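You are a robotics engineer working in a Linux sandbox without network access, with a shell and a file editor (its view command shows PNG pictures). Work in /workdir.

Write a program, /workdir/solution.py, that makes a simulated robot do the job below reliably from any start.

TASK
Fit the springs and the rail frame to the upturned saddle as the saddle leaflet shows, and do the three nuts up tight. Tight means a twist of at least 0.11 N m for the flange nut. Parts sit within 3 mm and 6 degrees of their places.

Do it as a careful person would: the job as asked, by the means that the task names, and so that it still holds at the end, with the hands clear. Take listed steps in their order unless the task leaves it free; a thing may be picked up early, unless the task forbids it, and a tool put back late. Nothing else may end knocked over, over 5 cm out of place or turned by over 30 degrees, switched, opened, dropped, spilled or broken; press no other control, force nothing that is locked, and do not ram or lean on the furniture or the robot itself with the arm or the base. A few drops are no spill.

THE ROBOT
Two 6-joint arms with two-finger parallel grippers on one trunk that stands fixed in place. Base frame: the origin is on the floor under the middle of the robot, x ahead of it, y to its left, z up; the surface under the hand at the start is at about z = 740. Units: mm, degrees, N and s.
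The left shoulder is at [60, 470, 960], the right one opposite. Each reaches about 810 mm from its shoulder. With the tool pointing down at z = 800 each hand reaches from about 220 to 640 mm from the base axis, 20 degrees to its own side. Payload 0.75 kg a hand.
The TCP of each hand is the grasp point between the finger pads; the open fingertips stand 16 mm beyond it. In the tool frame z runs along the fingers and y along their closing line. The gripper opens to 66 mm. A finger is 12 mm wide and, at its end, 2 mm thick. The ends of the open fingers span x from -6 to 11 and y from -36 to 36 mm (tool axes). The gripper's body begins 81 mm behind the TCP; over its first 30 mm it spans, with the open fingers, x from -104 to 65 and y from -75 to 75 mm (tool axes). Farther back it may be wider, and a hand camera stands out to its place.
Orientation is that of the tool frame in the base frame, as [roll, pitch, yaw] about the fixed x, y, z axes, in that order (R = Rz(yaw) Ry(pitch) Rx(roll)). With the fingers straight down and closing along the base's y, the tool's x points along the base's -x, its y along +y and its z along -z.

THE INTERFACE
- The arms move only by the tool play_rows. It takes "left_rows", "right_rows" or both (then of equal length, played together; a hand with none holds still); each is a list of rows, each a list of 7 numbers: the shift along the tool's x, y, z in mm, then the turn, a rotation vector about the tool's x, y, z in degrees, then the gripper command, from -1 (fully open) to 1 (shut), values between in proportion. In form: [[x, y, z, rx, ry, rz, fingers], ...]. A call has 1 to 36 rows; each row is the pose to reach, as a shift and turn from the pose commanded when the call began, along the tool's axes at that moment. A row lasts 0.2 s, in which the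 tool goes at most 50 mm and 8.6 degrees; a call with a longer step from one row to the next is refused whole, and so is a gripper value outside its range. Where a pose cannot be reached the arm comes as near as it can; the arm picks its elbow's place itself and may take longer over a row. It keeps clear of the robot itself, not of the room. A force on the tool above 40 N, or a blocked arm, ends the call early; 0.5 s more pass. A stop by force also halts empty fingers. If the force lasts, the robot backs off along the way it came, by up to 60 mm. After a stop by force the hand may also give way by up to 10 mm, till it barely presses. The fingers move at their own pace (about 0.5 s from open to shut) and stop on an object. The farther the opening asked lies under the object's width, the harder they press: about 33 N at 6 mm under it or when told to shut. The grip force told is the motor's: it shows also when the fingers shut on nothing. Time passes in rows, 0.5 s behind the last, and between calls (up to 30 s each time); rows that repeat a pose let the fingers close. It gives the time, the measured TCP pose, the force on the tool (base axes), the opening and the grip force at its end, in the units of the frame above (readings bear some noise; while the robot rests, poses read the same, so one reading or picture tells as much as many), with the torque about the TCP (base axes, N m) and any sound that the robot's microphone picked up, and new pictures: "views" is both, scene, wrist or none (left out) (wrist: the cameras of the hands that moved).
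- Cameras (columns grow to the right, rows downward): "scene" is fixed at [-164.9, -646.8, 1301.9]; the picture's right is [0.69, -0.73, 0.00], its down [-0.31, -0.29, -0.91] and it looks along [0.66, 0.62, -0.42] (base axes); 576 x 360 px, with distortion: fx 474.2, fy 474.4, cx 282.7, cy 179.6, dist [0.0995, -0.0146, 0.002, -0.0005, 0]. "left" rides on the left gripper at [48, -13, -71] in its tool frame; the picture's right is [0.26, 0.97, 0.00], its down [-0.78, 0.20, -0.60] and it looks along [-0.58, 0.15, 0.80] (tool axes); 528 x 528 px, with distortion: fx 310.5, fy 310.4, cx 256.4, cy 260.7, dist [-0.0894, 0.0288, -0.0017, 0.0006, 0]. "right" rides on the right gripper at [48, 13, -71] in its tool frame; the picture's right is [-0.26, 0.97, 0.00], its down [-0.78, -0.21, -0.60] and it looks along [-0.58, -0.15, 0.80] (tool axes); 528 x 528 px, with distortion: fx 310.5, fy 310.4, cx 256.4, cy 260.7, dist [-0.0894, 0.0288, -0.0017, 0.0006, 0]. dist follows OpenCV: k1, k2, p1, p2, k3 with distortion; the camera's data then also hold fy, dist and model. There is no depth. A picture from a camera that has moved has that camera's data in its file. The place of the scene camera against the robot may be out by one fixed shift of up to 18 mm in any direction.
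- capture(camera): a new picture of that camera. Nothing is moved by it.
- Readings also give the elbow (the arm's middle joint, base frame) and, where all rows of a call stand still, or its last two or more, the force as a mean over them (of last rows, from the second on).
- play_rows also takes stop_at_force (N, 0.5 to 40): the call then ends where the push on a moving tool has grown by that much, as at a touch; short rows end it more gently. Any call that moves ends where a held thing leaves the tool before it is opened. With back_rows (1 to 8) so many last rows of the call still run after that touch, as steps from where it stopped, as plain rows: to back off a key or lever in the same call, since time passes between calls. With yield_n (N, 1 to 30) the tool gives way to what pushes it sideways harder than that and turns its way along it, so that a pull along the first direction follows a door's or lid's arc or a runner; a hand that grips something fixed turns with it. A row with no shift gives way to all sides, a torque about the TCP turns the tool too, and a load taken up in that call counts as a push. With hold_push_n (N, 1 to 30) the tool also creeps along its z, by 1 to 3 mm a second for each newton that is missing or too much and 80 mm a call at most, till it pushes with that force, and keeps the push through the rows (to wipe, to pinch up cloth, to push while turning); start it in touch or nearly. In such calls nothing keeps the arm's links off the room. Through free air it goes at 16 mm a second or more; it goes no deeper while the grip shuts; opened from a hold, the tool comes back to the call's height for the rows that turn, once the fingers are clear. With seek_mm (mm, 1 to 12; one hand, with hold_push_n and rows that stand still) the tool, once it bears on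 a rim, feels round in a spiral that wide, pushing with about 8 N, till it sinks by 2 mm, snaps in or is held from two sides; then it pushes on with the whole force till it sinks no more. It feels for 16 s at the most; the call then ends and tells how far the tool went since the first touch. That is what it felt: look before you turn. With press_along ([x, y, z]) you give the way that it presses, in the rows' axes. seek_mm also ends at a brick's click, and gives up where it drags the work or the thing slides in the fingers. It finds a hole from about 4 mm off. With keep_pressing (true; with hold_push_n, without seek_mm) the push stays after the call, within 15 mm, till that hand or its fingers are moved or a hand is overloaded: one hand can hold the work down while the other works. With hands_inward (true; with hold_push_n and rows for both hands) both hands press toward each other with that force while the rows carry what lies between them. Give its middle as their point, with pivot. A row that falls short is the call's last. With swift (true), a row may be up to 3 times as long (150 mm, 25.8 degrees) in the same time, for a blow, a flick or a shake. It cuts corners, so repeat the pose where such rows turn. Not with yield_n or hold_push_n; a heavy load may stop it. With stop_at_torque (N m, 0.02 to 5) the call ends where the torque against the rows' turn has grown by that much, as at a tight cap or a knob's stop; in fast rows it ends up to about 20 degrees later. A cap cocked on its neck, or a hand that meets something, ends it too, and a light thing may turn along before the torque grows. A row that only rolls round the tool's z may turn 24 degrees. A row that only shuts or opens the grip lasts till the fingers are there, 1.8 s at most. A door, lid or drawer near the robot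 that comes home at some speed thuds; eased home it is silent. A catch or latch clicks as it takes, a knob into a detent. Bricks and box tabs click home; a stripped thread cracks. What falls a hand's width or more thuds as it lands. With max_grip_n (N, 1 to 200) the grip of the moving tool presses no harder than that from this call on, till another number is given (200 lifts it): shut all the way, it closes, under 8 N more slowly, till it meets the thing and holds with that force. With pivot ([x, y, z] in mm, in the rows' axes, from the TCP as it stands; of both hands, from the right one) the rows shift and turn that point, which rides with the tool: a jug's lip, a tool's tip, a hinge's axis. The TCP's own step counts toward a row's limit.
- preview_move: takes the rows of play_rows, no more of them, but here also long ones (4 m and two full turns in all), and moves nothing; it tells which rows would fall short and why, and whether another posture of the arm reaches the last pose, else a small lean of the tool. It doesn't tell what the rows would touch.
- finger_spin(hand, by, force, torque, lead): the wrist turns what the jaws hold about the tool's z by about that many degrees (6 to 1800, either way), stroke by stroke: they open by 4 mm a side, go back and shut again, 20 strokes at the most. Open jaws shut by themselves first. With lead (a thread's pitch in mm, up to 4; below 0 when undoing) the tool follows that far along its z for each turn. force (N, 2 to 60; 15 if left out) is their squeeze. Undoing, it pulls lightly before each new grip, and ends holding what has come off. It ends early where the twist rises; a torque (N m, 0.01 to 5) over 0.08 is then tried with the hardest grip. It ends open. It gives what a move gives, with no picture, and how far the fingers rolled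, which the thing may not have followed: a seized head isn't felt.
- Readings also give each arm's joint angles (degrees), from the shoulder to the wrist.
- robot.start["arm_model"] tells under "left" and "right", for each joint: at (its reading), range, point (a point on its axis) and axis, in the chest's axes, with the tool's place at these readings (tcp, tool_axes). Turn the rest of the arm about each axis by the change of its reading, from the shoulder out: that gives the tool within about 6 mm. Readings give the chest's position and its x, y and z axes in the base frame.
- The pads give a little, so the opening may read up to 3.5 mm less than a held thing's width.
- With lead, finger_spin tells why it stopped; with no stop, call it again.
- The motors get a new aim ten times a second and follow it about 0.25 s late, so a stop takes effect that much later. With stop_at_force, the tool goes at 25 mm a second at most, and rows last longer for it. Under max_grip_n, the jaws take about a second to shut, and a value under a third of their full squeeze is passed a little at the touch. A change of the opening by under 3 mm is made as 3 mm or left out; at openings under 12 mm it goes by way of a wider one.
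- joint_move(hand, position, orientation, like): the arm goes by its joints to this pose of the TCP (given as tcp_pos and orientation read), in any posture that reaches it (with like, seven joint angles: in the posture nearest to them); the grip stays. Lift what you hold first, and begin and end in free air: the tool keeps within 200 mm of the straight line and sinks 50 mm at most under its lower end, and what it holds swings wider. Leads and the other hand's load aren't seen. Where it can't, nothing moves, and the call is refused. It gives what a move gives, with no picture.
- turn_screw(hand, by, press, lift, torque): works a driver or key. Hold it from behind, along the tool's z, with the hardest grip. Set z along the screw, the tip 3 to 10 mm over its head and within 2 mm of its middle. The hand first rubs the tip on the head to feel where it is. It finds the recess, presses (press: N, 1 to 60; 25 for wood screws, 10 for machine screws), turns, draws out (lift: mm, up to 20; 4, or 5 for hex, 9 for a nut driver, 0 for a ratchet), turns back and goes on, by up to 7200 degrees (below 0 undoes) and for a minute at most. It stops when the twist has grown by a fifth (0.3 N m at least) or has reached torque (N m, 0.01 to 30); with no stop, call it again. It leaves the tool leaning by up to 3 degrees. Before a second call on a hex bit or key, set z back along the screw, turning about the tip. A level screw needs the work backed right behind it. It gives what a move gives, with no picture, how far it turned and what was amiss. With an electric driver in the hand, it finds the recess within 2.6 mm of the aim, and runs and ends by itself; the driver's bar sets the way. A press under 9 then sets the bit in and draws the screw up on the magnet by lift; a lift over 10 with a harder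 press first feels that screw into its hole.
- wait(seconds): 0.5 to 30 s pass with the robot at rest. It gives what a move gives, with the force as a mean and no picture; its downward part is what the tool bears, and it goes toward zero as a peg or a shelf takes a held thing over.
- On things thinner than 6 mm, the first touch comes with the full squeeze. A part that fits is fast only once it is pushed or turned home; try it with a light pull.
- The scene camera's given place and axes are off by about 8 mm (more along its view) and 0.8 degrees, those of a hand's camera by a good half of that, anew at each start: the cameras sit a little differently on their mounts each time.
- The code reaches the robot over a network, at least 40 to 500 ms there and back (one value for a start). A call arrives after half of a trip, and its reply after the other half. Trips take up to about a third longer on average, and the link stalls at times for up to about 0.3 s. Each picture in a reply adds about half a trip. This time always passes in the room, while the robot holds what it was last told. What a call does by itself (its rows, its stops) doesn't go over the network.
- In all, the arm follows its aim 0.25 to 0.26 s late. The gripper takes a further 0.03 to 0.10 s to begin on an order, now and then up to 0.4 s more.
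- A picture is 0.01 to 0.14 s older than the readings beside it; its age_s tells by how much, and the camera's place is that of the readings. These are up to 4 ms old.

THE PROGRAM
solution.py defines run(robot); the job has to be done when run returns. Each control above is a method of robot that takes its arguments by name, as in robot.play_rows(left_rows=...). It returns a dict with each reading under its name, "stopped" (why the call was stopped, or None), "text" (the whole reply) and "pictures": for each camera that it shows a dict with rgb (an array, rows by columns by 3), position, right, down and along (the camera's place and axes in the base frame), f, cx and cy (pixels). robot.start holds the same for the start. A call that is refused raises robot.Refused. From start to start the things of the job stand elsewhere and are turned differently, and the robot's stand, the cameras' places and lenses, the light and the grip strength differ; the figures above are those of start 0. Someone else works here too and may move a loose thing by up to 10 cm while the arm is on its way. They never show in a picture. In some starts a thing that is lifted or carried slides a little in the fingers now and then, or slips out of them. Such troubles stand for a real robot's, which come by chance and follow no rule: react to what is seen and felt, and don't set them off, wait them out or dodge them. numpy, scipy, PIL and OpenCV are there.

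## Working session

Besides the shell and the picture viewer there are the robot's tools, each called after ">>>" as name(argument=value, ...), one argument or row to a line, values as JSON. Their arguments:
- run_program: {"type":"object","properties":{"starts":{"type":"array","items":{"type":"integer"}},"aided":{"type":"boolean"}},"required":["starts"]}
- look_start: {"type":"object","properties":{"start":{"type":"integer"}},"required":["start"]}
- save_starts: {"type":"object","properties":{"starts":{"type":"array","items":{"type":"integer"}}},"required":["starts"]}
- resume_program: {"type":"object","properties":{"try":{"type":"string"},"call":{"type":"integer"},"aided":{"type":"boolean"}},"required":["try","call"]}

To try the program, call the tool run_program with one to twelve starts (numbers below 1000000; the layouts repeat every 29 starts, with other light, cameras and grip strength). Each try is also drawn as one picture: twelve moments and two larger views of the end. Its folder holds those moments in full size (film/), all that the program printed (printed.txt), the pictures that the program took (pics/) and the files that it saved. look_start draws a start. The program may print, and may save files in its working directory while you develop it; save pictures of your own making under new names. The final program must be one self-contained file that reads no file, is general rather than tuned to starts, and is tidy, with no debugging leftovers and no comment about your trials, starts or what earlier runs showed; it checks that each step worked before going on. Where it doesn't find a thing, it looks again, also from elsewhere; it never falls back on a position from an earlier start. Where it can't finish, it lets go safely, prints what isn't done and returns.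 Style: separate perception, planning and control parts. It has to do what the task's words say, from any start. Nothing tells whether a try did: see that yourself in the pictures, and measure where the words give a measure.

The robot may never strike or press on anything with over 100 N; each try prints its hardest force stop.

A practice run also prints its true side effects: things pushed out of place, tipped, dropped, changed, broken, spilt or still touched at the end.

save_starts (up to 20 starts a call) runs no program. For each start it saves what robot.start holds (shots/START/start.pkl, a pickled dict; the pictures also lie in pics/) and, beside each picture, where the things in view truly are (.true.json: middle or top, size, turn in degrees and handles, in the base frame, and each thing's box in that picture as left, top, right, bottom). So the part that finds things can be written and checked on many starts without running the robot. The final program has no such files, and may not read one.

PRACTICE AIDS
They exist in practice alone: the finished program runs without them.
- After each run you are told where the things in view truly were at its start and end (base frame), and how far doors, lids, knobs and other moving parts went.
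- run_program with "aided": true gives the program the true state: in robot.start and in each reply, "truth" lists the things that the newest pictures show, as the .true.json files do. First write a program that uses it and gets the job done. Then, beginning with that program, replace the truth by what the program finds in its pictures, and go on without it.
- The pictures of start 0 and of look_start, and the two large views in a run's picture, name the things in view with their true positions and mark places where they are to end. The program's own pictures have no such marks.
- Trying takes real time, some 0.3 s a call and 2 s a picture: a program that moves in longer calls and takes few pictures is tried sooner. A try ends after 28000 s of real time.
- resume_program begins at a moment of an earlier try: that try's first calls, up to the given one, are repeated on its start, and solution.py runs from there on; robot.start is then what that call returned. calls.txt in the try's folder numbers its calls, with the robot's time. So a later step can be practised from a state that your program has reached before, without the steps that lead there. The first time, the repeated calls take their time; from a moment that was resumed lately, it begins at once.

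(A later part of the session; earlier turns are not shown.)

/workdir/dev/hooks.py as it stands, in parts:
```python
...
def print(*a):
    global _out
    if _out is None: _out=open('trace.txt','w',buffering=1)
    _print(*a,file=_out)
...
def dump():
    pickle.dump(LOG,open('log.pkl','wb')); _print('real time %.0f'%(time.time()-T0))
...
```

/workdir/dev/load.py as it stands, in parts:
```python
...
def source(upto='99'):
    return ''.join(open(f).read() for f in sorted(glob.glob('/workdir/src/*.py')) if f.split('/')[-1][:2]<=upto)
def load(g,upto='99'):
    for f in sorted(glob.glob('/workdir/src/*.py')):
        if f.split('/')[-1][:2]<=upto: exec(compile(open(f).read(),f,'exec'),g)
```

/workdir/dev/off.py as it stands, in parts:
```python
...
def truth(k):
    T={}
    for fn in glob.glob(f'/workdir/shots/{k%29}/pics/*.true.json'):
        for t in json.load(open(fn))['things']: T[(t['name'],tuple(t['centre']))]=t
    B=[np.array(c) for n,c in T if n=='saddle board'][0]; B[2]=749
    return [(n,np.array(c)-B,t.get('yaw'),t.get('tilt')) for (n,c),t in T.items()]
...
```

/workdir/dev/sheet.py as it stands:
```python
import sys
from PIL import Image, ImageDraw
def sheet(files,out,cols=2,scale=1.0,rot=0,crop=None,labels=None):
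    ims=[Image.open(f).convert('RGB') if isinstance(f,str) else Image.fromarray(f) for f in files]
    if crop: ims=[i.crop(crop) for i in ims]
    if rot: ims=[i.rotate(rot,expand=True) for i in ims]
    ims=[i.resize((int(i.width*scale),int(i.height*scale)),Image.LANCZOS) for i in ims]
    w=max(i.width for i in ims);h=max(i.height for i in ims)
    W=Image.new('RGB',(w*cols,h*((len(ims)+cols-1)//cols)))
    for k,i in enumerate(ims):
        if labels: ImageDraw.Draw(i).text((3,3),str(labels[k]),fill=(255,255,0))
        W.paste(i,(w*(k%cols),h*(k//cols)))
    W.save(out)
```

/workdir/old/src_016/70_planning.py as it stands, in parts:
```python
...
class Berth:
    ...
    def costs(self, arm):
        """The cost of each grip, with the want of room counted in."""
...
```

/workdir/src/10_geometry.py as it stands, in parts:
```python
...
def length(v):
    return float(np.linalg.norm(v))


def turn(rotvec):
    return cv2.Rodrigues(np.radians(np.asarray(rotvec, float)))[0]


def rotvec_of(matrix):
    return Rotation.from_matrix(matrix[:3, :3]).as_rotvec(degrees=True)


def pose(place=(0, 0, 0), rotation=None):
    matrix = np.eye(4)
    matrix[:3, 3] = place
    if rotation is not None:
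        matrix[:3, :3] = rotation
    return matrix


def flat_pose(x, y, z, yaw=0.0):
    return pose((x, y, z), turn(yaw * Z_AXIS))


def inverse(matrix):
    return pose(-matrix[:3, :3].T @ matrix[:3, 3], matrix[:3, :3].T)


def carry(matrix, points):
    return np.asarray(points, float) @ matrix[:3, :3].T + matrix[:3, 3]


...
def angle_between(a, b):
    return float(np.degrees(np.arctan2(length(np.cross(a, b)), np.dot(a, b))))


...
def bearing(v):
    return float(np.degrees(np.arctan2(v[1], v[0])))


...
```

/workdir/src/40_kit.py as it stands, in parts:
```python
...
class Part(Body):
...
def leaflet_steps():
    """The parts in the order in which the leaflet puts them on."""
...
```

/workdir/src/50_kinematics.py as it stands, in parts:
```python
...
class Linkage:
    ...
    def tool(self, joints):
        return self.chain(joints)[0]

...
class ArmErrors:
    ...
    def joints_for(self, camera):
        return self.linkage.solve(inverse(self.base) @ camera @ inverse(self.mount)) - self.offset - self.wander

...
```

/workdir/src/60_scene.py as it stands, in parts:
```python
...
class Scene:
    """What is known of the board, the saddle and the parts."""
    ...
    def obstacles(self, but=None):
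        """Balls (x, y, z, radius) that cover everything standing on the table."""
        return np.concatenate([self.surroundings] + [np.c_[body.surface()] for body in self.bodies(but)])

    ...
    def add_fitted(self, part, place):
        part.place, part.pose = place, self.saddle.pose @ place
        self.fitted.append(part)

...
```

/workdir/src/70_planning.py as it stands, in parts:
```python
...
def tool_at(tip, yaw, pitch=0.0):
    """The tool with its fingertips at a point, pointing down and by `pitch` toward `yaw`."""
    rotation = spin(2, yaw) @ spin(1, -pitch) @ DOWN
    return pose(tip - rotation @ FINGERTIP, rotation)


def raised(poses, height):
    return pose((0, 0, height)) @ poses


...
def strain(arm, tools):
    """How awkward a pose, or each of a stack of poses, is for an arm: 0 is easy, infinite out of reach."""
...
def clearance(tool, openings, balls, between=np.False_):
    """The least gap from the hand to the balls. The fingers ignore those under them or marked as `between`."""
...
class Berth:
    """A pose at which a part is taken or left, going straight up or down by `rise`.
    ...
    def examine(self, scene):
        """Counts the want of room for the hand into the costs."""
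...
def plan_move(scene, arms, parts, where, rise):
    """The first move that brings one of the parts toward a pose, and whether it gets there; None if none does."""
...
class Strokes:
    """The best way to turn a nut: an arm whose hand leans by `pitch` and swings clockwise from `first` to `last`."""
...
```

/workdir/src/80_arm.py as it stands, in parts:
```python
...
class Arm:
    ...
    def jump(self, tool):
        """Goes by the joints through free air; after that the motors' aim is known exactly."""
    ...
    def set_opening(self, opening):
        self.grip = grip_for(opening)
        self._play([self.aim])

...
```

```bash
cd /workdir && cat dev/load.py dev/hooks.py dev/t_plan.py dev/common.py dev/draw.py dev/ov.py; cat solution.py
```

```text
import glob,sys
def source(upto='99'):
    return ''.join(open(f).read() for f in sorted(glob.glob('/workdir/src/*.py')) if f.split('/')[-1][:2]<=upto)
def load(g,upto='99'):
    for f in sorted(glob.glob('/workdir/src/*.py')):
        if f.split('/')[-1][:2]<=upto: exec(compile(open(f).read(),f,'exec'),g)
# dev-only logging
import pickle, os, time, sys, cv2, numpy as np
from draw import overlay
np.set_printoptions(precision=2,suppress=True,linewidth=220)
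LOG=[]; T0=time.time(); _out=None
_print=print
def print(*a):
    global _out
    if _out is None: _out=open('trace.txt','w',buffering=1)
    _print(*a,file=_out)
def f(v,n=1): return '['+' '.join(f'{x:.{n}f}' for x in np.ravel(v))+']'
def install(g,verbose=True):
    Arm=g['Arm']; os.makedirs('ov',exist_ok=True); st=dict(n=0)
    rd=Arm._read
    def _read(s,r):
        rd(s,r); st['t']=r.get('time',0)
    Arm._read=_read
    pl=Arm._play
    def _play(s,aims,grips,**o):
        ok=pl(s,aims,grips,**o); r=s.reply; k=s.side
        LOG.append(dict(kind='play',side=k,aims=np.array(aims),joints=s.joints,F=r[k+'_force'],T=r[k+'_torque'],t=r['time'],ok=ok,opt=o,sag=s.lag.bias.copy(),held=s.held is not None))
        if not ok or set(o)-{'views','swift','stop_at_torque'}: print('   TEXT',o,r['stopped'],'|',r['text'].split('time:')[0][:400].replace('\n',' '))
        snd=[l for l in r['text'].split('\n') if 'sound' in l.lower() or 'heard' in l.lower()]
        if snd: print('   SOUND',snd)
        return ok
    Arm._play=_play
    fo=Arm.follow
    def follow(s,path,**o):
        ok=fo(s,path,**o); r=s.reply; k=s.side
        e=g['twist_between'](s.tool_for(path[-1]),s.tool)
        if verbose: print(f"  {k[0]} t={r['time']:.0f} c{CALLS[0]} rt{time.time()-T0:.0f} tip {f(s.tip)} err {f(e)} q {f(s.joints,0)} bias {f(s.lag.bias,1)} F {f(r[k+'_force'],0)} op {s.opening} gf {r[k+'_grasp_force']}")
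        return ok
    Arm.follow=follow
    lc=g['Scene'].locate_camera
    def locate(s,*a,**k):
        st['fit']=lc(s,*a,**k); return st['fit']
    g['Scene'].locate_camera=locate
    se=Arm.see
    def see(s):
        q=se(s); ft=st['fit']; q.rgb=s.reply['pictures'][s.side]['rgb']; q.n=st['n']; st['n']+=1; q.side=s.side
        d=g['twist_between'](ft.starts[0]@g['inverse'](s.mount),ft.pose@g['inverse'](s.mount))
        print(f"  see#{q.n} {s.side} share {ft.share:.2f} n {ft.count} d {f(d)} |u| {np.linalg.norm(ft.steps):.1f} sd {f(np.sqrt(np.diag(ft.covariance))[:3],2)} wood {q.wood:.2f} saddle {f(g['twist_between'](g['SADDLE_ON_BOARD'],s.scene.saddle.pose)[[0,1,5]])}")
        held=s._held_before(q.pose)
        cv2.imwrite(f'ov/{q.n:03d}.jpg',overlay(g,q.rgb,q,s.scene.bodies()+held,text=f'#{q.n} t={st["t"]:.0f} {ft.share:.2f}')[...,::-1])
        d=dict(s.reply['pictures'][s.side]); d['rgb']=cv2.imencode('.png',d['rgb'])[1]
        LOG.append(dict(kind='see',n=q.n,side=s.side,data=d,pose=q.pose,mount=s.mount,opening=s.opening,joints=s.joints,wood=q.wood,placed=q.placed,
            hold=s.hold,held=s.held.kind.name if s.held else None,saddle=s.scene.saddle.pose,parts=[(p.kind.name,p.pose,p in s.scene.fitted) for p in s.scene.loose+s.scene.fitted],truth=s.reply.get('truth')))
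        return q
    Arm.see=see
def dump():
    pickle.dump(LOG,open('log.pkl','wb')); _print('real time %.0f'%(time.time()-T0))
import io
def _names(g):
    N={id(v):k for k,v in g.items() if isinstance(v,type) or type(v).__name__=='Kind'}
    for k,v in g.items():
        if type(v).__name__=='Kind': N[id(v.solids)]='solids:'+k
    return N
def checkpoint(g,robot,obj,name):
    N=_names(g); N[id(robot)]='robot'
    class P(pickle.Pickler):
        def persistent_id(s,o):
            if type(o).__name__=='Picture' or (isinstance(o,dict) and 'pictures' in o): return 'none'
            return N.get(id(o)) if not (isinstance(o,type) and o.__module__ in ('builtins','numpy')) else None
    P(open(f'ck_{name}.pkl','wb')).dump(obj); print(f'CHECKPOINT {name} after call {CALLS[0]}')
def restore(g,robot,path):
    class U(pickle.Unpickler):
        def persistent_load(s,k): return robot if k=='robot' else None if k=='none' else g[k[7:]].solids if k.startswith('solids:') else g[k]
    return U(open(path,'rb')).load()
CALLS=[0]
class Counted:
    def __init__(s,r): s.r=r; s.start=r.start; s.Refused=r.Refused
    def __getattr__(s,k):
        fn=getattr(s.r,k)
        def call(**a):
            CALLS[0]+=1; return fn(**a)
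        return call
def install2(g):
    H=g['Handling']; tb=g['twist_between']; inv=g['inverse']
    fb=g['fit_body']
    def fit_body(body,pictures,others,spread):
        ft=fb(body,pictures,others,spread)
        if len(pictures)==1 and 'discover' not in [sys._getframe(k).f_code.co_name for k in (1,2,3)]:
            print(f"    fit({sys._getframe(1).f_code.co_name}) #{getattr(pictures[0],'n','?')} share {ft.share:.2f} n {ft.count} d {f(tb(body.pose,ft.pose))} at {f(ft.pose[:3,3])} tilt {f(ft.pose[:2,2]*57.3)} sd {f(np.sqrt(np.diag(ft.covariance)),2)}")
            LOG.append(dict(kind='fit',n=getattr(pictures[0],'n',None),pose=ft.pose,start=body.pose,name=[k for k,v in g.items() if type(v).__name__=='Kind' and v.solids is body.solids],share=ft.share))
        return ft
    g['fit_body']=fit_body
    H.note=lambda s,miss: print(f'    MISS {f(miss,2)} hold {f(tb(inv(s.grip),s.arm.hold))}')
from off import *
class FakeRobot: pass
def world(k):
    st=pickle.load(open(f'/workdir/shots/{k}/start.pkl','rb')); R=FakeRobot(); R.start=st
    T={}
    for fn in glob.glob(f'/workdir/shots/{k}/pics/*.true.json'):
        for t in json.load(open(fn))['things']: T[(t['name'],tuple(t['centre']))]=t
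    B=[np.array(c) for n,c in T if n=='saddle board'][0]; B[2]=749
    S=Scene(); arms=[Arm(R,s,S) for s in ('left','right')]
    for A in arms: A.errors.base=pose(-B)
    for (n,c),t in T.items():
        c=np.array(c)-B; yaw=t.get('yaw',0)+90; tilt=t.get('tilt',0)
        kind={'spring cup':LOWER_CUP if tilt<90 else UPPER_CUP,'large coil spring':LARGE_SPRING,'small nose spring':NOSE_SPRING,'rail frame':FRAME,'cross brace':BRACE,'flange nut':NUT}.get(n)
        if kind is None: continue
        if kind is FRAME:
            P=flat_pose(0,0,0,yaw)@pose((0,0,0),turn(tilt*X_AXIS)); P[:3,3]=c-carry(P,(0,-10,-1))
        elif kind is BRACE: P=flat_pose(*(c-(0,0,2)),90)
        else:
            P=pose((0,0,0),turn(tilt*Y_AXIS) if kind.evidence=='coil' else None); P[:3,3]=c-carry(P,(0,0,kind.height/2))
        S.loose.append(Part(kind,P))
    return S,arms,B
def goals():
    G=[]; rear=STUD_TIPS[[1,0]]
    for kind,z in ((LOWER_CUP,28),(LARGE_SPRING,26.3),(UPPER_CUP,80.2)): G+=[(kind,pose((x,y,z)),tz-z+12) for x,y,tz in rear]
    G+=[(NOSE_SPRING,pose((0,-94.1,22.7)),72),(FRAME,pose((0,0,89.2)),35),(BRACE,pose((0,76,92.2)),32)]
    G+=[(NUT,pose((x,y,z-16)),26) for x,y,z in STUD_TIPS]
    return [(k,SADDLE_ON_BOARD@p,r) for k,p,r in G]
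def pit(T): return angle_between(T[:3,2],-Z_AXIS)
if __name__=='__main__':
  for k in map(int,sys.argv[1:]):
    S,arms,B=world(k); t0=time.time(); out=[]
    for kind,g,rise in goals():
        opts=[]
        for p in [p for p in S.loose if p.kind is kind]:
            src,tg=Berth(S,p,p.pose,40,True),Berth(S,p,g,rise,False)
            opts+=[(Move(A,src,tg),p) for A in arms]
        if not opts: out.append('missing'); continue
        m,p=min(opts,key=lambda o:o[0].cost)
        out.append(f"{m.arm.side[0]} {m.cost:.1f} p{pit(m.goal@m.grip):.0f}" if np.isfinite(m.cost) else '   ---   ')
        S.loose.remove(p); p.pose=g; S.fitted.append(p)
    print(k,B[:2],' | '.join(out),'%.0fs'%(time.time()-t0))
# dev-only: survey and goals
def survey(robot):
    scene=Scene(); arms=[Arm(robot,s,scene) for s in ('left','right')]
    pics=[]
    for A,sg in zip(arms,(1,-1)): A.picture()
    arms[1].jump(tool_at(np.array([300,-380,990.]),0))
    for A,sg in zip(arms,(1,-1)):
        for k,(x,y) in enumerate([(450,40),(450,-80),(450,160)]):
            T=viewpoint(A,np.array([x,y,770.]),330) if sg>0 else viewpoint(A,np.array([*carry(inverse(arms[0].errors.base),(-25,20,0))[:2],770]),330,20*k)
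            if k==0: A.jump(T); A._play([A.aim],A.grip,views='wrist')
            else: A.follow(straight_path(A,A.tool,T),look=True)
            if A.find_board(): break
        else: print('no board'); return
        pics.append(A.see())
        for x,y in [(-120,130),(70,130),(70,310),(-120,330)] if sg>0 else [(-120,-60),(80,-40),(70,-240),(-100,-300)]:
            T=viewpoint(A,np.array([x,y,10.]),300)
            if T is None: print('no view',x,y); continue
            pics.append(A.go(T,look=True))
        park(A)
    for kinds,cnt in (((FRAME,),1),((LARGE_SPRING,),2),((LOWER_CUP,UPPER_CUP),4),((BRACE,),1),((NOSE_SPRING,),1),((NUT,),3)):
        for p in scene.discover(kinds,pics,scene.LOW,scene.HIGH,cnt): print('found',p.kind.name,f(p.pose[:3,3]),f(rotvec_of(p.pose),0))
    return scene,arms
def park(A):
    T=tool_at(carry(A.errors.base,(300,380*(1 if A.side=='left' else -1),990.)),0)
    if length(T[:3,3]-A.tool[:3,3])>30: A.grip=-1.0; A.travel(T,30)
def goals():
    G=[]; rear=STUD_TIPS[[1,0]]
    for kind,z in ((LOWER_CUP,28),(LARGE_SPRING,26.3),(UPPER_CUP,80.2)): G+=[(kind,pose((x,y,z)),tz-z) for x,y,tz in rear]
    G+=[(NOSE_SPRING,pose((0,-94.1,22.7)),59.3),(FRAME,pose((0,0,89.2)),23),(BRACE,pose((0,76,92.2)),20)]
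    G+=[(NUT,pose((x,y,z-16)),16) for x,y,z in STUD_TIPS[[1,0,2]]]
    return G
def plan(scene,arms,kind,g,rise):
    opts=[]
    for p in [p for p in scene.loose if p.kind is kind]:
        src,tg=Berth(scene,p,p.pose,40,True),Berth(scene,p,scene.saddle.pose@g,rise+12,False)
        opts+=[(Move(A,src,tg),p) for A in arms]
    m,p=min(opts,key=lambda o:o[0].cost)
    T=m.goal@m.grip; U=p.pose@m.grip
    print(f'PLAN {kind.name} {m.arm.side} cost {m.cost:.1f} pitch {angle_between(T[:3,2],-Z_AXIS):.0f} yaw {bearing(-U[:3,0]):.0f}->{bearing(-T[:3,0]):.0f} from {f(p.pose[:3,3])}')
    for A in arms:
        if A is not m.arm: park(A)
    return m,p
def resume(robot,path):
    scene,arms=hooks.restore(globals(),robot,path)
    for A in arms: A.reply=robot.start; A.finger_views=[None]*6
    return scene,arms
import cv2, numpy as np
def overlay(g,rgb,q,bodies,others=(),s=1.5,text=''):
    im=cv2.resize(np.where(q.free[...,None],rgb,(rgb*0.8).astype(np.uint8)+np.uint8([0,0,40])),None,fx=s,fy=s,interpolation=cv2.INTER_CUBIC)
    if bodies:
        E=g['clear_edges'](q,bodies,others)
        off,tr=E.search(4); w=(tr/(1+(off/1.5)**2)**2).max(1) if len(off) else []
        for uv,ww in zip(E.pixels,w): cv2.circle(im,tuple(np.rint(((uv+.5)*s-.5)*8).astype(int)),8,(0,255,0) if ww>0.25 else (255,0,255),-1,cv2.LINE_AA,3)
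    for k,t in enumerate(text.split('\n')): cv2.putText(im,t,(4,im.shape[0]-8-18*k),0,.55,(255,255,0),1,cv2.LINE_AA)
    return im
import sys,glob; sys.path.insert(0,'/workdir/dev')
from sheet import sheet
r=sorted(glob.glob(f'/workdir/runs/{sys.argv[1]}*'))[-1]; ns=[int(a) for a in sys.argv[2:]]
sheet([f'{r}/ov/{n:03d}.jpg' for n in ns],'/workdir/tmp/a.png',cols=min(3,len(ns)),scale=0.65 if len(ns)>2 else 0.9)
import sys; sys.path.insert(0,'/workdir/dev')
import load; load.load(globals(),'89')
import hooks; from hooks import f, print
hooks.install(globals()); hooks.install2(globals()); exec(open('/workdir/dev/common.py').read())
def run(robot):
    try: main(hooks.Counted(robot))
    finally: hooks.dump()
def tr(A,P):
    B=np.array([480,-90,749.])
    return [(f(np.array(t['centre'])-B,0),t.get('yaw'),t.get('tilt')) for t in A.reply.get('truth',[]) if t['name']=='flange nut' and length((np.array(t['centre'])-B-P)[:2])<25 or t['name']=='saddle top']
def spin_nut(scene,A,p,pitch,y0,sweep,n,swing=15,torque=0.13,every=1):
    def tool(yaw,dz=0): return tool_at(carry(scene.saddle.pose,p.place[:3,3])+(0,0,3.5+dz+TIP_HALF_WIDTH*np.sin(np.radians(pitch))),yaw,pitch)
    def arc(a,b,dz=0): return [A.joints_for(tool(a+(b-a)*s,dz*s)) for s in np.linspace(0,1,2+int(abs(b-a)/4))]
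    def sight(q):
        ft=fit_body(p,[q],scene.bodies(but=p),np.diag([.4,.4,1.0,.5,.5,10]))
        if ft.share>0.4:
            loc=inverse(scene.saddle.pose)@ft.pose; p.place=flat_pose(*p.place[:2,3],loc[2,3],bearing(loc[:3,0])); p.pose=scene.saddle.pose@p.place
        print('NUT z %.1f yaw %.0f'%(p.place[2,3],bearing(p.pose[:3,0])%60),'truth',tr(A,p.pose[:3,3]))
    A.grip=grip_for(28)
    A.travel(tool(y0,20),10); sight(A.go(tool(y0,8),step=8,look=True))
    now=y0+wrapped(bearing(p.pose[:3,0])+30-y0,60); A.go(tool(now),step=5)
    for k in range(n):
        A.set_opening(0); r=A.reply; print('SHUT',A.opening,f(r[A.side+'_torque'],2),f(r[A.side+'_force'],0))
        ok=A.follow([A.joints]+arc(now,now-sweep,-1.25*sweep/360)[1:],swing_step=swing,swift=swing>7,learn=False,stop_at_torque=torque); r=A.reply
        got=bearing(-A.tool[:3,0]); got=now-sweep/2+wrapped(got-(now-sweep/2))
        print('STROKE',k,ok,'turned %.0f'%(now-got),A.opening,f(r[A.side+'_torque'],2),f(r[A.side+'_force'],0),'lag',f(A.aim-A.joints))
        p.place=flat_pose(*(p.place[:3,3]-(0,0,1.25*(now-got)/360)),bearing(p.place[:3,0])-(now-got)); p.pose=scene.saddle.pose@p.place
        A.set_opening(28); scene.saddle_touched()
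        now=y0+wrapped(got-y0,60); look=k%every==0 or not ok
        A.follow([A.joints]+arc(got,now)[1:],swing_step=18,swift=True,look=look)
        if look: sight(A.see())
        if not ok and p.place[2,3]<p.seat+2.5: break
    hooks.checkpoint(globals(),A.robot,(scene,ARMS,p),'seated%d'%len(scene.fitted))
    for rep in range(2):
        now=y0+wrapped(bearing(p.pose[:3,0])+30-y0,60)
        A.go(tool(now+8),step=5); A.go(tool(now),step=5); print('FREE',f(A.reply[A.side+'_torque'],2))
        A.set_opening(0)
        for d in range(2,31,2):
            j=A.joints_for(tool(now-d))-A.joints_for(tool(now-d+2))
            A._play([A.aim+j]*2,A.grip,**({'views':'wrist'} if d%10==0 else {})); r=A.reply
            print('STEP',d,'yaw %.1f'%wrapped(now-bearing(-A.tool[:3,0])),A.opening,r[A.side+'_grasp_force'],f(r[A.side+'_torque'],2),f(r[A.side+'_force'],0),'lag',f(A.aim-A.joints),tr(A,p.pose[:3,3]))
            if A.opening<5: break
        A.set_opening(28); scene.saddle_touched(); sight(A.go(tool(now),step=5,look=True))
    A.go(raised(A.tool,40))
def main(robot):
    global ARMS
    scene,arms=resume(robot,'/workdir/runs/013_start9/ck_done8.pkl'); ARMS=arms
    for idx,pitch,sweep in ((11,0,240),(9,24,60)):
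        kind,g,gate=goals()[idx]
        m,p=plan(scene,arms,kind,g,gate); H=Handling(m,p); A=m.arm
        H.take()
        A.travel(H._tool_for(gate+18),12)
        H.thread(gate)
        H.let_go(); loc=inverse(scene.saddle.pose)@p.pose
        scene.add_fitted(p,flat_pose(*g[:2,3],loc[2,3],bearing(loc[:3,0]))); p.seat=g[2,3]+0.6
        spin_nut(scene,A,p,pitch,outward(A,p.pose[:3,3])+sweep/2,sweep,50,swing=15 if pitch==0 else 10,every=1 if pitch==0 else 4)
```

```bash
cd /workdir && cat dev/off.py && cat > dev/t_plan.py <<'EOF'
from off import *
class FakeRobot: pass
def world(k):
    st=pickle.load(open(f'/workdir/shots/{k}/start.pkl','rb')); R=FakeRobot(); R.start=st
    T={}
    for fn in glob.glob(f'/workdir/shots/{k}/pics/*.true.json'):
        for t in json.load(open(fn))['things']: T[(t['name'],tuple(t['centre']))]=t
    B=[np.array(c) for n,c in T if n=='saddle board'][0]; B[2]=749
    S=Scene(); arms=[Arm(R,s,S) for s in ('left','right')]
    for A in arms: A.errors.base=pose(-B)
    for (n,c),t in T.items():
        c=np.array(c)-B; yaw=t.get('yaw',0)+90; tilt=t.get('tilt',0)
        kind={'spring cup':LOWER_CUP if tilt<90 else UPPER_CUP,'large coil spring':LARGE_SPRING,'small nose spring':NOSE_SPRING,'rail frame':FRAME,'cross brace':BRACE,'flange nut':NUT}.get(n)
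        if kind is None: continue
        if kind is FRAME:
            P=flat_pose(0,0,0,yaw)@pose((0,0,0),turn(tilt*X_AXIS)); P[:3,3]=c-carry(P,(0,-10,-1))
        elif kind is BRACE: P=flat_pose(*(c-(0,0,2)),90)
        else:
            P=pose((0,0,0),turn(tilt*Y_AXIS) if kind.evidence=='coil' else None); P[:3,3]=c-carry(P,(0,0,kind.height/2))
        S.loose.append(Part(kind,P))
    return S,arms,B
def pit(T): return angle_between(T[:3,2],-Z_AXIS)
if __name__=='__main__':
  for k in map(int,sys.argv[1:]):
    S,arms,B=world(k); t0=time.time(); out=[]; worst=0
    for step in leaflet_steps():
        txt=''
        for hop in range(4):
            parts=[p for p in S.loose if p.kind is step.kind]
            if not parts: txt='missing'; break
            t1=time.time()
            plan=plan_move(S,arms,parts,raised(S.saddle.pose@step.place,step.drop),step.gates[0]+12); worst=max(worst,time.time()-t1)
            if plan is None: txt+='---'; p=parts[0]; S.loose.remove(p); S.add_fitted(p,step.place); break
            m,direct=plan; p=m.source.part; w=arms.index(m.arm)
            txt+=f"{m.arm.side[0]}{m.source.taking[w,m.family]+m.target.leaving[w,m.family]:.1f}p{pit(m.goal@m.grip):.0f}"
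            if direct: S.loose.remove(p); S.add_fitted(p,step.place); break
            p.pose=m.goal; txt+='>'
        out.append(txt)
    for p in [p for p in S.fitted if p.kind is NUT]:
        t1=time.time(); s=Strokes(S,arms,p); worst=max(worst,time.time()-t1)
        out.append(f'{s.arm.side[0]} p{s.pitch} s{s.first-s.last:.0f}' if np.isfinite(s.cost) else '---')
    print(k,B[:2],' | '.join(out),'%.0fs worst %.1f'%(time.time()-t0,worst),flush=True)
EOF
cd dev && time python3 t_plan.py 0 9 5
```

```text
import sys,time,pickle,json,glob; sys.path.insert(0,'/workdir/dev')
import load; load.load(globals(),'99')
from draw import overlay
from sheet import sheet
from hooks import f
np.set_printoptions(precision=2,suppress=True,linewidth=200)
def rundir(r): return sorted(glob.glob(f'/workdir/runs/{r}*'))[-1]
def getlog(r): return pickle.load(open(rundir(r)+'/log.pkl','rb'))
def mkpic(e):
    d=dict(e['data']); d['rgb']=cv2.imdecode(d['rgb'],1); q=Picture(d); q.rgb=d['rgb']; q.pose=e['pose']; q.wood=e['wood']; q.n=e['n']; q.placed=e['placed']; q.side=e['side']
    q.free=free_of_fingers(q,e['mount'],e['opening']); q.e=e; return q
def pics(r,ns=None): return [mkpic(e) for e in getlog(r) if e['kind']=='see' and (ns is None or e['n'] in ns)]
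def truth(k):
    T={}
    for fn in glob.glob(f'/workdir/shots/{k%29}/pics/*.true.json'):
        for t in json.load(open(fn))['things']: T[(t['name'],tuple(t['centre']))]=t
    B=[np.array(c) for n,c in T if n=='saddle board'][0]; B[2]=749
    return [(n,np.array(c)-B,t.get('yaw'),t.get('tilt')) for (n,c),t in T.items()]
KINDS={k.name:k for k in (LOWER_CUP,UPPER_CUP,LARGE_SPRING,NOSE_SPRING,FRAME,BRACE,NUT)}
def zoom(q,bodies,others,c,r,size=300,text=''):
    d=length(q.eye-c); u=q.project(np.array(c,float)); s=size/(2*310*r/d)
    M=np.array([[s,0,size/2-s*u[0]],[0,s,size/2-s*u[1]]]); im=cv2.warpAffine(q.rgb,M,(size,size),flags=cv2.INTER_CUBIC)
    if bodies:
        E=clear_edges(q,bodies,others); off,tr=E.search(4)
        for k in range(len(off)):
            w=tr[k]/(1+(off[k]/1.5)**2)**2; p=M@np.r_[E.pixels[k],1]
            cv2.circle(im,tuple(np.rint(p*8).astype(int)),10,(0,255,0) if w.max()>.25 else (255,0,255),-1,cv2.LINE_AA,3)
            if tr[k,0]>0.3: cv2.line(im,tuple(np.rint(p*8).astype(int)),tuple(np.rint(M@np.r_[E.pixels[k]+off[k,0]*E.across[k],1]*8).astype(int)),(255,0,0),1,cv2.LINE_AA,3)
    cv2.putText(im,f'{q.n} d{d:.0f} {text}',(3,14),0,.45,(255,255,0),1,cv2.LINE_AA); return im
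0 [480.  10.] l2.2p15 | l1.5p0 | l1.3p15 | l0.8p20 | l1.2p10 | l0.0p0 | r3.5p35 | r2.9p20 | l0.6p0 | r0.2p10>l0.6p15 | r2.0p25 | r0.0p5 | l p15 s120 | l p0 s240 | r p0 s240 21s worst 5.2
9 [480. -90.] r4.6p25 | l2.0p10 | l1.8p30 | l0.9p10 | l2.5p30 | l0.7p10 | r0.0p5 | r0.1p0 | l2.5p25 | r1.7p25 | r0.2p5 | r0.1p5 | r p27 s60 | r p0 s240 | r p0 s240 18s worst 4.2
5 [530.  60.] l2.3p20 | l1.5p0 | l0.9p15 | l0.0p0 | l1.2p15 | l0.0p0 | --- | r0.6p12>r3.9p35 | l0.7p5 | r0.5p15>l0.7p15 | r0.2p10>l0.7p15 | r1.2p25 | l p15 s60 | l p0 s240 | r p18 s60 29s worst 6.7
real	1m9.636s
user	1m7.882s
sys	0m0.355s
```

```bash
cd /workdir/dev && (OMP_NUM_THREADS=1 python3 t_plan.py $(seq 1 2 28) > ../tmp/plan_a.txt 2>&1 & OMP_NUM_THREADS=1 python3 t_plan.py $(seq 2 2 28) > ../tmp/plan_b.txt 2>&1; wait); sort -n ../tmp/plan_a.txt ../tmp/plan_b.txt
```

```text
1 [480. -90.] r4.6p25 | l2.2p10 | r2.0p25 | l0.3p10 | l2.5p30 | l0.7p10 | r3.4p35 | r0.2p0 | l2.5p25 | r1.7p25 | r0.2p5 | r0.1p5 | r p27 s60 | r p0 s240 | r p0 s240 18s worst 3.1
2 [480. -90.] r6.5p20 | l2.1p10 | r1.5p25 | l0.4p10 | l2.5p30 | l0.7p10 | l0.1p5>r1.2p20 | r0.2p0 | l2.5p25 | r1.7p25 | r0.2p5 | r0.1p5 | r p27 s60 | r p0 s240 | r p0 s240 37s worst 12.0
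3 [480.  60.] l1.5p5 | l1.5p0 | l1.2p10 | l0.0p0 | l0.6p0 | l0.0p0 | r0.4p15 | r4.1p30 | l0.6p5 | r0.4p15>l0.1p5 | r0.2p10>l0.1p5 | r0.2p10 | l p0 s240 | l p0 s240 | r p9 s120 31s worst 6.9
4 [480. -90.] r6.5p20 | l2.1p10 | r1.5p25 | l0.4p10 | l2.5p30 | l0.7p10 | r1.4p20 | r1.1p5 | l2.5p25 | r1.7p25 | r0.2p5 | r0.1p5 | r p27 s60 | r p0 s240 | r p0 s240 24s worst 8.8
5 [530.  60.] l2.3p20 | l1.5p0 | l0.9p15 | l0.0p0 | l1.2p15 | l0.0p0 | --- | r0.6p12>r3.9p35 | l0.7p5 | r0.5p15>l0.7p15 | r0.2p10>l0.7p15 | r1.2p25 | l p15 s60 | l p0 s240 | r p18 s60 29s worst 7.0
6 [480. -90.] r4.6p25 | l2.0p10 | r1.6p30 | r0.2p10 | l2.5p30 | l0.7p10 | l0.1p5>r1.2p20 | r0.7p0 | l2.5p25 | r1.7p25 | r0.2p5 | r0.1p5 | r p27 s60 | r p0 s240 | r p0 s240 32s worst 13.0
7 [530.  10.] l4.0p20 | l2.3p0 | l1.9p20 | l0.1p0 | l1.5p20 | l0.0p0 | l4.6p40 | r3.2p25 | l1.1p10 | r0.4p15>l1.8p25 | r3.1p30 | r0.6p15 | l p24 s60 | l p0 s240 | r p9 s120 25s worst 9.6
8 [480.  10.] l2.2p15 | l1.5p0 | l0.9p10 | l0.0p5 | l1.3p10 | l0.0p0 | l5.9p40 | r3.2p15 | l0.6p0 | r0.2p10>l0.6p15 | r1.9p25 | r0.0p5 | l p15 s120 | l p0 s240 | r p0 s240 22s worst 4.7
9 [480. -90.] r4.6p25 | l2.0p10 | l1.8p30 | l0.9p10 | l2.5p30 | l0.7p10 | r0.0p5 | r0.1p0 | l2.5p25 | r1.7p25 | r0.2p5 | r0.1p5 | r p27 s60 | r p0 s240 | r p0 s240 16s worst 3.8
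10 [430. -40.] l2.8p10 | l2.3p10 | l0.8p10 | l0.1p5 | l1.3p10 | l0.0p0 | r0.8p15 | r1.0p0 | l0.6p0 | r2.1p25 | r0.2p10 | r0.1p5 | l p12 s120 | l p0 s240 | r p0 s240 17s worst 2.8
11 [480.  10.] l2.6p15 | l1.7p0 | l0.4p15 | l0.0p0 | l1.2p10 | l0.0p0 | l2.3p30 | r1.8p20 | l0.6p0 | r0.2p10>l0.6p15 | r1.9p25 | r0.0p5 | l p15 s120 | l p0 s240 | r p0 s240 21s worst 4.6
12 [430. -40.] l2.5p15 | l1.5p0 | l0.9p10 | l3.7p35 | l1.3p10 | l0.0p0 | l3.3p35 | r0.3p0 | l0.6p0 | r2.0p25 | r0.2p10 | r0.1p5 | l p12 s120 | l p0 s240 | r p0 s240 16s worst 2.4
13 [480. -90.] r4.6p25 | l2.0p10 | r1.6p30 | l1.3p10 | l2.5p30 | l0.7p10 | r3.0p30 | r1.5p0 | l2.5p25 | r1.7p25 | r0.2p5 | r0.1p5 | r p27 s60 | r p0 s240 | r p0 s240 13s worst 2.0
14 [ 430. -140.] r0.9p10 | l2.4p15 | l2.8p30 | l1.1p15 | l2.7p30 | l1.2p15 | l0.2p5>r0.0p5 | r0.6p5 | l4.0p35 | r0.2p10 | r0.1p5 | r0.1p5 | r p3 s180 | r p0 s240 | r p0 s240 30s worst 12.0
15 [480.  10.] l2.2p15 | l1.5p0 | l1.3p15 | l0.0p5 | l1.2p10 | l0.0p0 | l2.7p35 | r1.7p20 | l0.6p0 | r0.2p10>l0.6p15 | r1.9p25 | r0.0p5 | l p15 s120 | l p0 s240 | r p0 s240 18s worst 4.3
16 [ 430. -140.] r0.9p10 | l2.4p15 | r0.4p10 | l0.8p15 | l2.7p30 | l1.2p15 | r1.1p15 | r0.6p5 | l4.1p35 | r0.2p10 | r0.1p5 | r0.1p5 | r p3 s180 | r p0 s240 | r p0 s240 19s worst 3.3
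17 [480.  10.] l2.2p15 | l1.5p0 | l0.6p15 | l0.0p0 | l1.2p10 | l0.0p0 | l2.4p35 | r1.9p20 | l0.6p0 | r0.2p10>l0.6p15 | r1.9p25 | r0.0p5 | l p15 s120 | l p0 s240 | r p0 s240 22s worst 4.9
18 [ 430. -140.] r1.5p20 | r2.5p10 | r0.8p20 | r0.2p10 | l2.7p30 | l1.2p15 | l0.2p5>r0.0p5 | r0.5p5 | l4.0p35 | r0.2p10 | r0.1p5 | r0.1p5 | r p3 s180 | r p0 s240 | r p0 s240 32s worst 13.1
19 [430. -40.] l2.9p15 | l1.7p0 | l0.6p10 | l0.0p0 | l1.3p10 | l0.0p0 | l3.3p35 | r1.2p0 | l0.6p0 | r2.0p25 | r0.2p10 | r0.1p5 | l p12 s120 | l p0 s240 | r p0 s240 21s worst 3.9
20 [480. -90.] r6.5p20 | l2.0p10 | r1.6p25 | l0.8p10 | l2.5p30 | l0.7p10 | l0.1p5>r1.1p15 | r1.3p5 | l2.5p25 | r1.7p25 | r0.2p5 | r0.1p5 | r p27 s60 | r p0 s240 | r p0 s240 31s worst 11.4
21 [ 480. -140.] r1.9p15 | l3.0p20 | r1.2p15 | l2.0p20 | l4.0p40 | l1.5p20 | l0.0p5>r0.2p10 | r0.0p0 | l6.1p45 | r0.7p15 | r0.1p5 | r0.1p5 | r p18 s60 | r p0 s240 | r p0 s240 28s worst 11.8
22 [480. -90.] r4.6p25 | l2.0p10 | r1.5p25 | l1.1p10 | l2.5p30 | l0.7p10 | r0.8p15 | r0.6p0 | l2.5p25 | r1.7p25 | r0.2p5 | r0.1p5 | r p27 s60 | r p0 s240 | r p0 s240 13s worst 2.3
23 [430. -90.] r3.2p15 | l1.7p5 | r1.7p25 | l0.1p5 | l1.6p20 | l0.3p0 | l0.7p20>r0.0p5 | r0.1p0 | l1.4p15 | r1.0p15 | r0.1p5 | r0.1p5 | r p18 s60 | r p0 s240 | r p0 s240 31s worst 13.1
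24 [480.  10.] l2.2p15 | l1.5p0 | l0.5p15 | l0.0p5 | l1.2p10 | l0.0p0 | l2.4p30 | r2.0p20 | l0.6p0 | r0.2p10>l0.6p15 | r1.9p25 | r0.0p5 | l p15 s120 | l p0 s240 | r p0 s240 20s worst 4.6
25 [ 480. -140.] r1.9p15 | l3.0p20 | l3.8p40 | l5.6p45 | l4.0p40 | l1.5p20 | l0.0p5>r0.2p10 | r0.7p10 | l6.1p45 | r0.7p15 | r0.1p5 | r0.1p5 | r p18 s60 | r p0 s240 | r p0 s240 30s worst 12.5
26 [480. -90.] r4.6p25 | l2.0p10 | r2.7p35 | l1.3p10 | l2.5p30 | l0.7p10 | r0.1p5 | r0.1p0 | l2.5p25 | r1.7p25 | r0.2p5 | r0.1p5 | r p27 s60 | r p0 s240 | r p0 s240 15s worst 3.7
27 [ 430. -140.] r1.5p20 | r2.5p10 | r0.2p10 | l1.7p30 | l2.7p30 | l1.2p15 | l0.2p0>r0.0p5 | r0.2p10 | l4.0p35 | r0.2p10 | r0.1p5 | r0.1p5 | r p3 s180 | r p0 s240 | r p0 s240 31s worst 13.3
28 [480. -90.] r4.6p25 | l2.0p10 | l1.9p30 | l0.3p10 | l2.5p30 | l0.7p10 | r4.7p40 | r1.1p5 | l2.5p25 | r1.7p25 | r0.2p5 | r0.1p5 | r p27 s60 | r p0 s240 | r p0 s240 15s worst 3.1
```

```bash
cd /workdir/dev && cat > t5.py <<'EOF'
from t_plan import *
S,arms,B=world(5)
for p in S.loose: print(p.kind.name,f(p.pose[:3,3]),f(rotvec_of(p.pose),0))
print([t for t in truth(5) if 'nose' in t[0]])
steps=leaflet_steps()
for step in steps[:6]:
    p=[p for p in S.loose if p.kind is step.kind][0]; S.loose.remove(p); S.add_fitted(p,step.place)
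step=steps[6]; p=[p for p in S.loose if p.kind is step.kind][0]
src=Berth(arms,p,p.pose); print('src before',np.nanmin(src.costs,1)); src.examine(S); print(src.costs.min(1))
tg=Berth(arms,p,S.saddle.pose@step.place,step.gates[0]+12); print('tg before',tg.costs.min(1)); tg.examine(S); print(tg.costs.min(1))
for A in arms: print(A.side,A.shoulder, length((p.pose[:3,3]-A.shoulder)[:2]))
G=GRIPS[p.kind]
for a in range(2):
    print([ (int(round(pit(G.tools[np.flatnonzero(G.family==fam)[0]]))),round(float(src.taking[a,fam]),1),round(float(tg.leaving[a,fam]),1)) for fam in range(G.family.max()+1) if np.isfinite(src.taking[a,fam]) or np.isfinite(tg.leaving[a,fam])])
EOF
python3 t5.py
```

```text
lower spring cup [-95.0 190.0 7.5] [0 0 0]
upper spring cup [-95.0 330.0 3.5] [0 0 0]
large spring [-174.0 82.0 -9.0] [0 0 0]
lower spring cup [-20.0 190.0 7.5] [0 0 0]
upper spring cup [-20.0 330.0 3.5] [0 0 0]
large spring [-37.0 398.0 -9.0] [0 0 0]
nose spring [125.0 44.0 0.0] [0 0 0]
rail frame [-77.4 -276.1 17.1] [6 14 137]
cross brace [70.0 285.0 9.0] [0 0 90]
flange nut [75.0 -177.0 7.5] [0 0 0]
flange nut [75.0 -239.0 7.5] [0 0 0]
flange nut [75.0 -301.0 7.5] [0 0 0]
[('small nose spring', array([125.,  44.,  20.]), 84.0, 0)]
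src before [1.74  inf]
[inf inf]
tg before [0.93 0.36]
[0.93 0.36]
left [-470.19  409.92  210.9 ] 698.6766985666546
right [-469.81 -530.08  210.9 ] 826.6586775205351
[(40, inf, 2.5), (35, inf, 2.6), (30, inf, 3.0), (25, inf, 4.1), (25, inf, 2.1), (30, inf, 0.9), (35, inf, 1.1), (40, inf, 1.6), (45, inf, 1.9), (50, inf, 2.1), (55, inf, 2.3), (60, inf, 2.4), (65, inf, 2.5), (40, inf, 3.0), (35, inf, 3.1), (30, inf, 3.5), (25, inf, 4.7), (30, inf, 1.5), (35, inf, 1.6), (40, inf, 2.1), (45, inf, 2.4), (50, inf, 2.6), (55, inf, 2.8), (60, inf, 2.9), (65, inf, 3.0)]
[(40, inf, 2.2), (35, inf, 2.0), (30, inf, 1.9), (25, inf, 1.9), (20, inf, 2.1), (15, inf, 2.8), (15, inf, 1.0), (20, inf, 0.4), (25, inf, 0.5), (30, inf, 0.9), (35, inf, 1.3), (40, inf, 1.8), (45, inf, 2.2), (50, inf, 2.3), (55, inf, 2.4), (60, inf, 2.5), (65, inf, 2.6), (40, inf, 2.7), (35, inf, 2.5), (30, inf, 2.4), (25, inf, 2.4), (20, inf, 2.7), (15, inf, 3.4), (15, inf, 1.6), (20, inf, 0.9), (25, inf, 1.0), (30, inf, 1.4), (35, inf, 1.8), (40, inf, 2.3), (45, inf, 2.7), (50, inf, 2.8), (55, inf, 2.9), (60, inf, 3.0), (65, inf, 3.1)]
```

>>> look_start(
  start=5,
)

```text
time: 0.0
left_tcp_pos: [358.7, 214.0, 1041.3]
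left_orientation: [179.4, -0.6, 179.9]
left_force: [-0.2, -0.2, 0.0]
left_torque: [-0.04, 0.02, -0.01]
left_opening: 66.1
left_grasp_force: 0.0
left_joint angles: [40.6, 7.2, 0.0, 84.6, -0.1, 89.1, 40.5]
left_elbow: [133.1, 406.8, 1249.9]
right_tcp_pos: [348.3, -51.9, 1017.3]
right_orientation: [-179.3, -0.7, -179.6]
right_force: [0.4, -0.3, 1.1]
right_torque: [0.03, 0.02, -0.01]
right_opening: 66.1
right_grasp_force: 0.1
right_joint angles: [55.3, 33.1, 0.0, 49.6, 0.2, 98.3, 55.0]
right_elbow: [182.1, -294.0, 1178.9]
chest position: [0.0, -0.1, 959.9]
chest axes: [[1.0, 0.0004, 0.0], [-0.0004, 1.0, 0.0], [0.0, 0.0, 1.0]]
pictures: runs/017_start5/pics/000_scene.png, runs/017_start5/pics/000_right.png, runs/017_start5/pics/000_left.png
```

View /workdir/runs/017_start5/pics/000_scene.png

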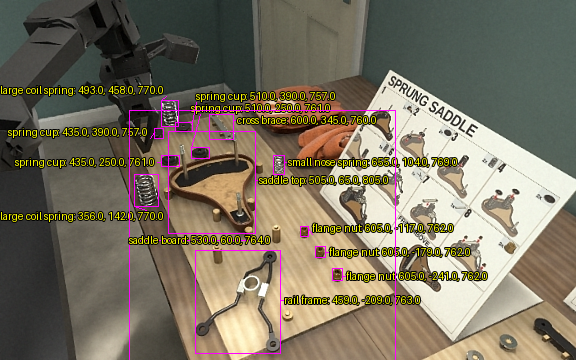

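```bash
cd /workdir/dev && cat > t5.py <<'EOF'
from t_plan import *
S,arms,B=world(5)
print(arms[0].linkage.links)
steps=leaflet_steps()
p=[p for p in S.loose if p.kind is NOSE_SPRING][0]
G=GRIPS[p.kind]
def show():
    src=Berth(arms,p,p.pose); c0=src.costs[0].copy(); balls=S.obstacles(but=p); out=[]
    for i in np.flatnonzero(np.isfinite(c0)):
        T=src.tools[i]; gaps=[clearance(raised(T,z),(G.width,G.width+12),balls) for z in (0,14)]
        out.append((round(min(gaps),1),round(pit(T)),round(bearing(-T[:3,0])),round(c0[i],1),round(carry(T,FINGERTIP)[2]),round(arms[0].joints_for(raised(T,40))[2])))
    print(sorted(out)[::-1][:12])
show()
for step in steps[:6]:
    q=[p for p in S.loose if p.kind is step.kind][0]; S.loose.remove(q); S.add_fitted(q,step.place)
show()
EOF
python3 t5.py; cd ..; ls shots/5/pics; python3 -c "
from PIL import Image
im=Image.open('shots/5/pics/000_scene.png').crop((0,0,288,180)).resize((1152,720),Image.BICUBIC); im.save('tmp/a.png')"
```

```text
(0.0, 305.8518293106778, 300.0552522320727, 0.0, 199.82422275977652, 0.0)
[(-16.0, 60, -60, np.float64(3.6), 30, 51), (-18.2, 60, -60, np.float64(6.1), 23, 51), (-18.2, 55, -60, np.float64(3.2), 29, 47), (-18.2, 50, -60, np.float64(2.8), 29, 43), (-18.2, 45, -60, np.float64(2.7), 28, 37), (-18.2, 40, 120, np.float64(3.8), 28, 34), (-18.2, 40, -60, np.float64(3.2), 28, 30), (-18.9, 55, -60, np.float64(2.7), 22, 47), (-18.9, 50, -60, np.float64(2.3), 22, 43), (-18.9, 45, -60, np.float64(2.2), 21, 37), (-18.9, 40, 120, np.float64(3.3), 21, 34), (-26.7, 35, 135, np.float64(4.5), 28, 35)]
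[(-18.2, 50, -60, np.float64(2.8), 29, 43), (-18.2, 45, -60, np.float64(2.7), 28, 37), (-18.2, 40, 120, np.float64(3.8), 28, 34), (-18.2, 40, -60, np.float64(3.2), 28, 30), (-18.9, 40, 120, np.float64(3.3), 21, 34), (-19.1, 55, -60, np.float64(3.2), 29, 47), (-19.5, 60, -60, np.float64(3.6), 30, 51), (-20.9, 45, -60, np.float64(2.2), 21, 37), (-21.9, 60, -60, np.float64(6.1), 23, 51), (-21.9, 55, -60, np.float64(2.7), 22, 47), (-21.9, 50, -60, np.float64(2.3), 22, 43), (-26.7, 35, 135, np.float64(4.5), 28, 35)]
000_left.json
000_left.png
000_left.true.json
000_right.json
000_right.png
000_right.true.json
000_scene.json
000_scene.png
000_scene.true.json
```

View /workdir/tmp/a.png

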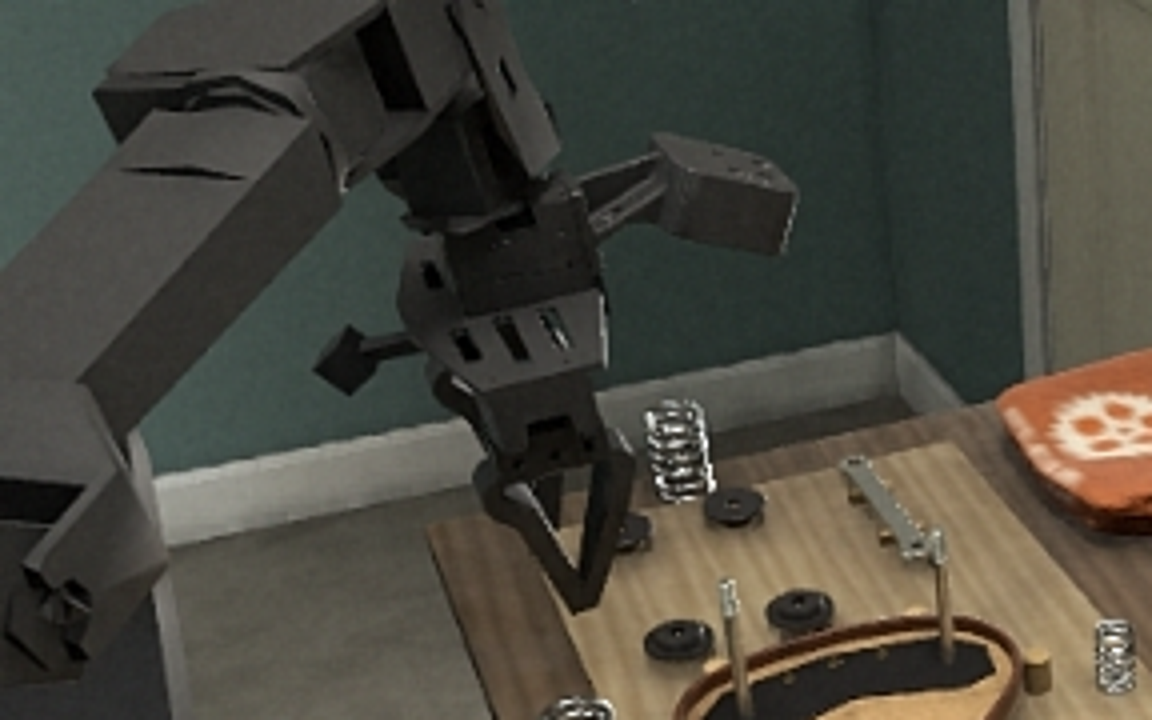

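```bash
cd /workdir && cat > solution.py <<'EOF'
import sys; sys.path.insert(0,'/workdir/dev')
import load; load.load(globals(),'89')
import pickle
def run(robot):
    S=Scene(); L,R=[Arm(robot,s,S) for s in ('left','right')]
    out=[]
    R.jump(tool_at(np.array([330,-160,900.]),20))
    # left camera looks along -y, level
    cam=pose((340,100,1010),np.array([[-1,0,0],[0,0,-1],[0,-1,0.]]).T)
    best=None
    for roll in range(0,360,15):
        T=cam@pose((0,0,0),turn(roll*Z_AXIS))@inverse(L.mount); c=strain(L,T)
        if best is None or c<best[0]: best=(c,T)
    print(best[0],L.joints_for(best[1]))
    L.jump(best[1])
    for op in (66,24):
        for yaw in (0,90,180,-90,45) if op==66 else (90,0):
            R.set_opening(op)
            R.jump(tool_at(np.array([330,-160,900.]),yaw))
            r=robot.capture(camera='left'); s=robot.capture(camera='scene')
            out.append(dict(op=R.opening,yaw=yaw,tool=R.linkage.tool(R.joints),left=r['pictures']['left'],scene=s['pictures']['scene']))
    pickle.dump(out,open('hand.pkl','wb'))
EOF
```

```text
(no output)
```

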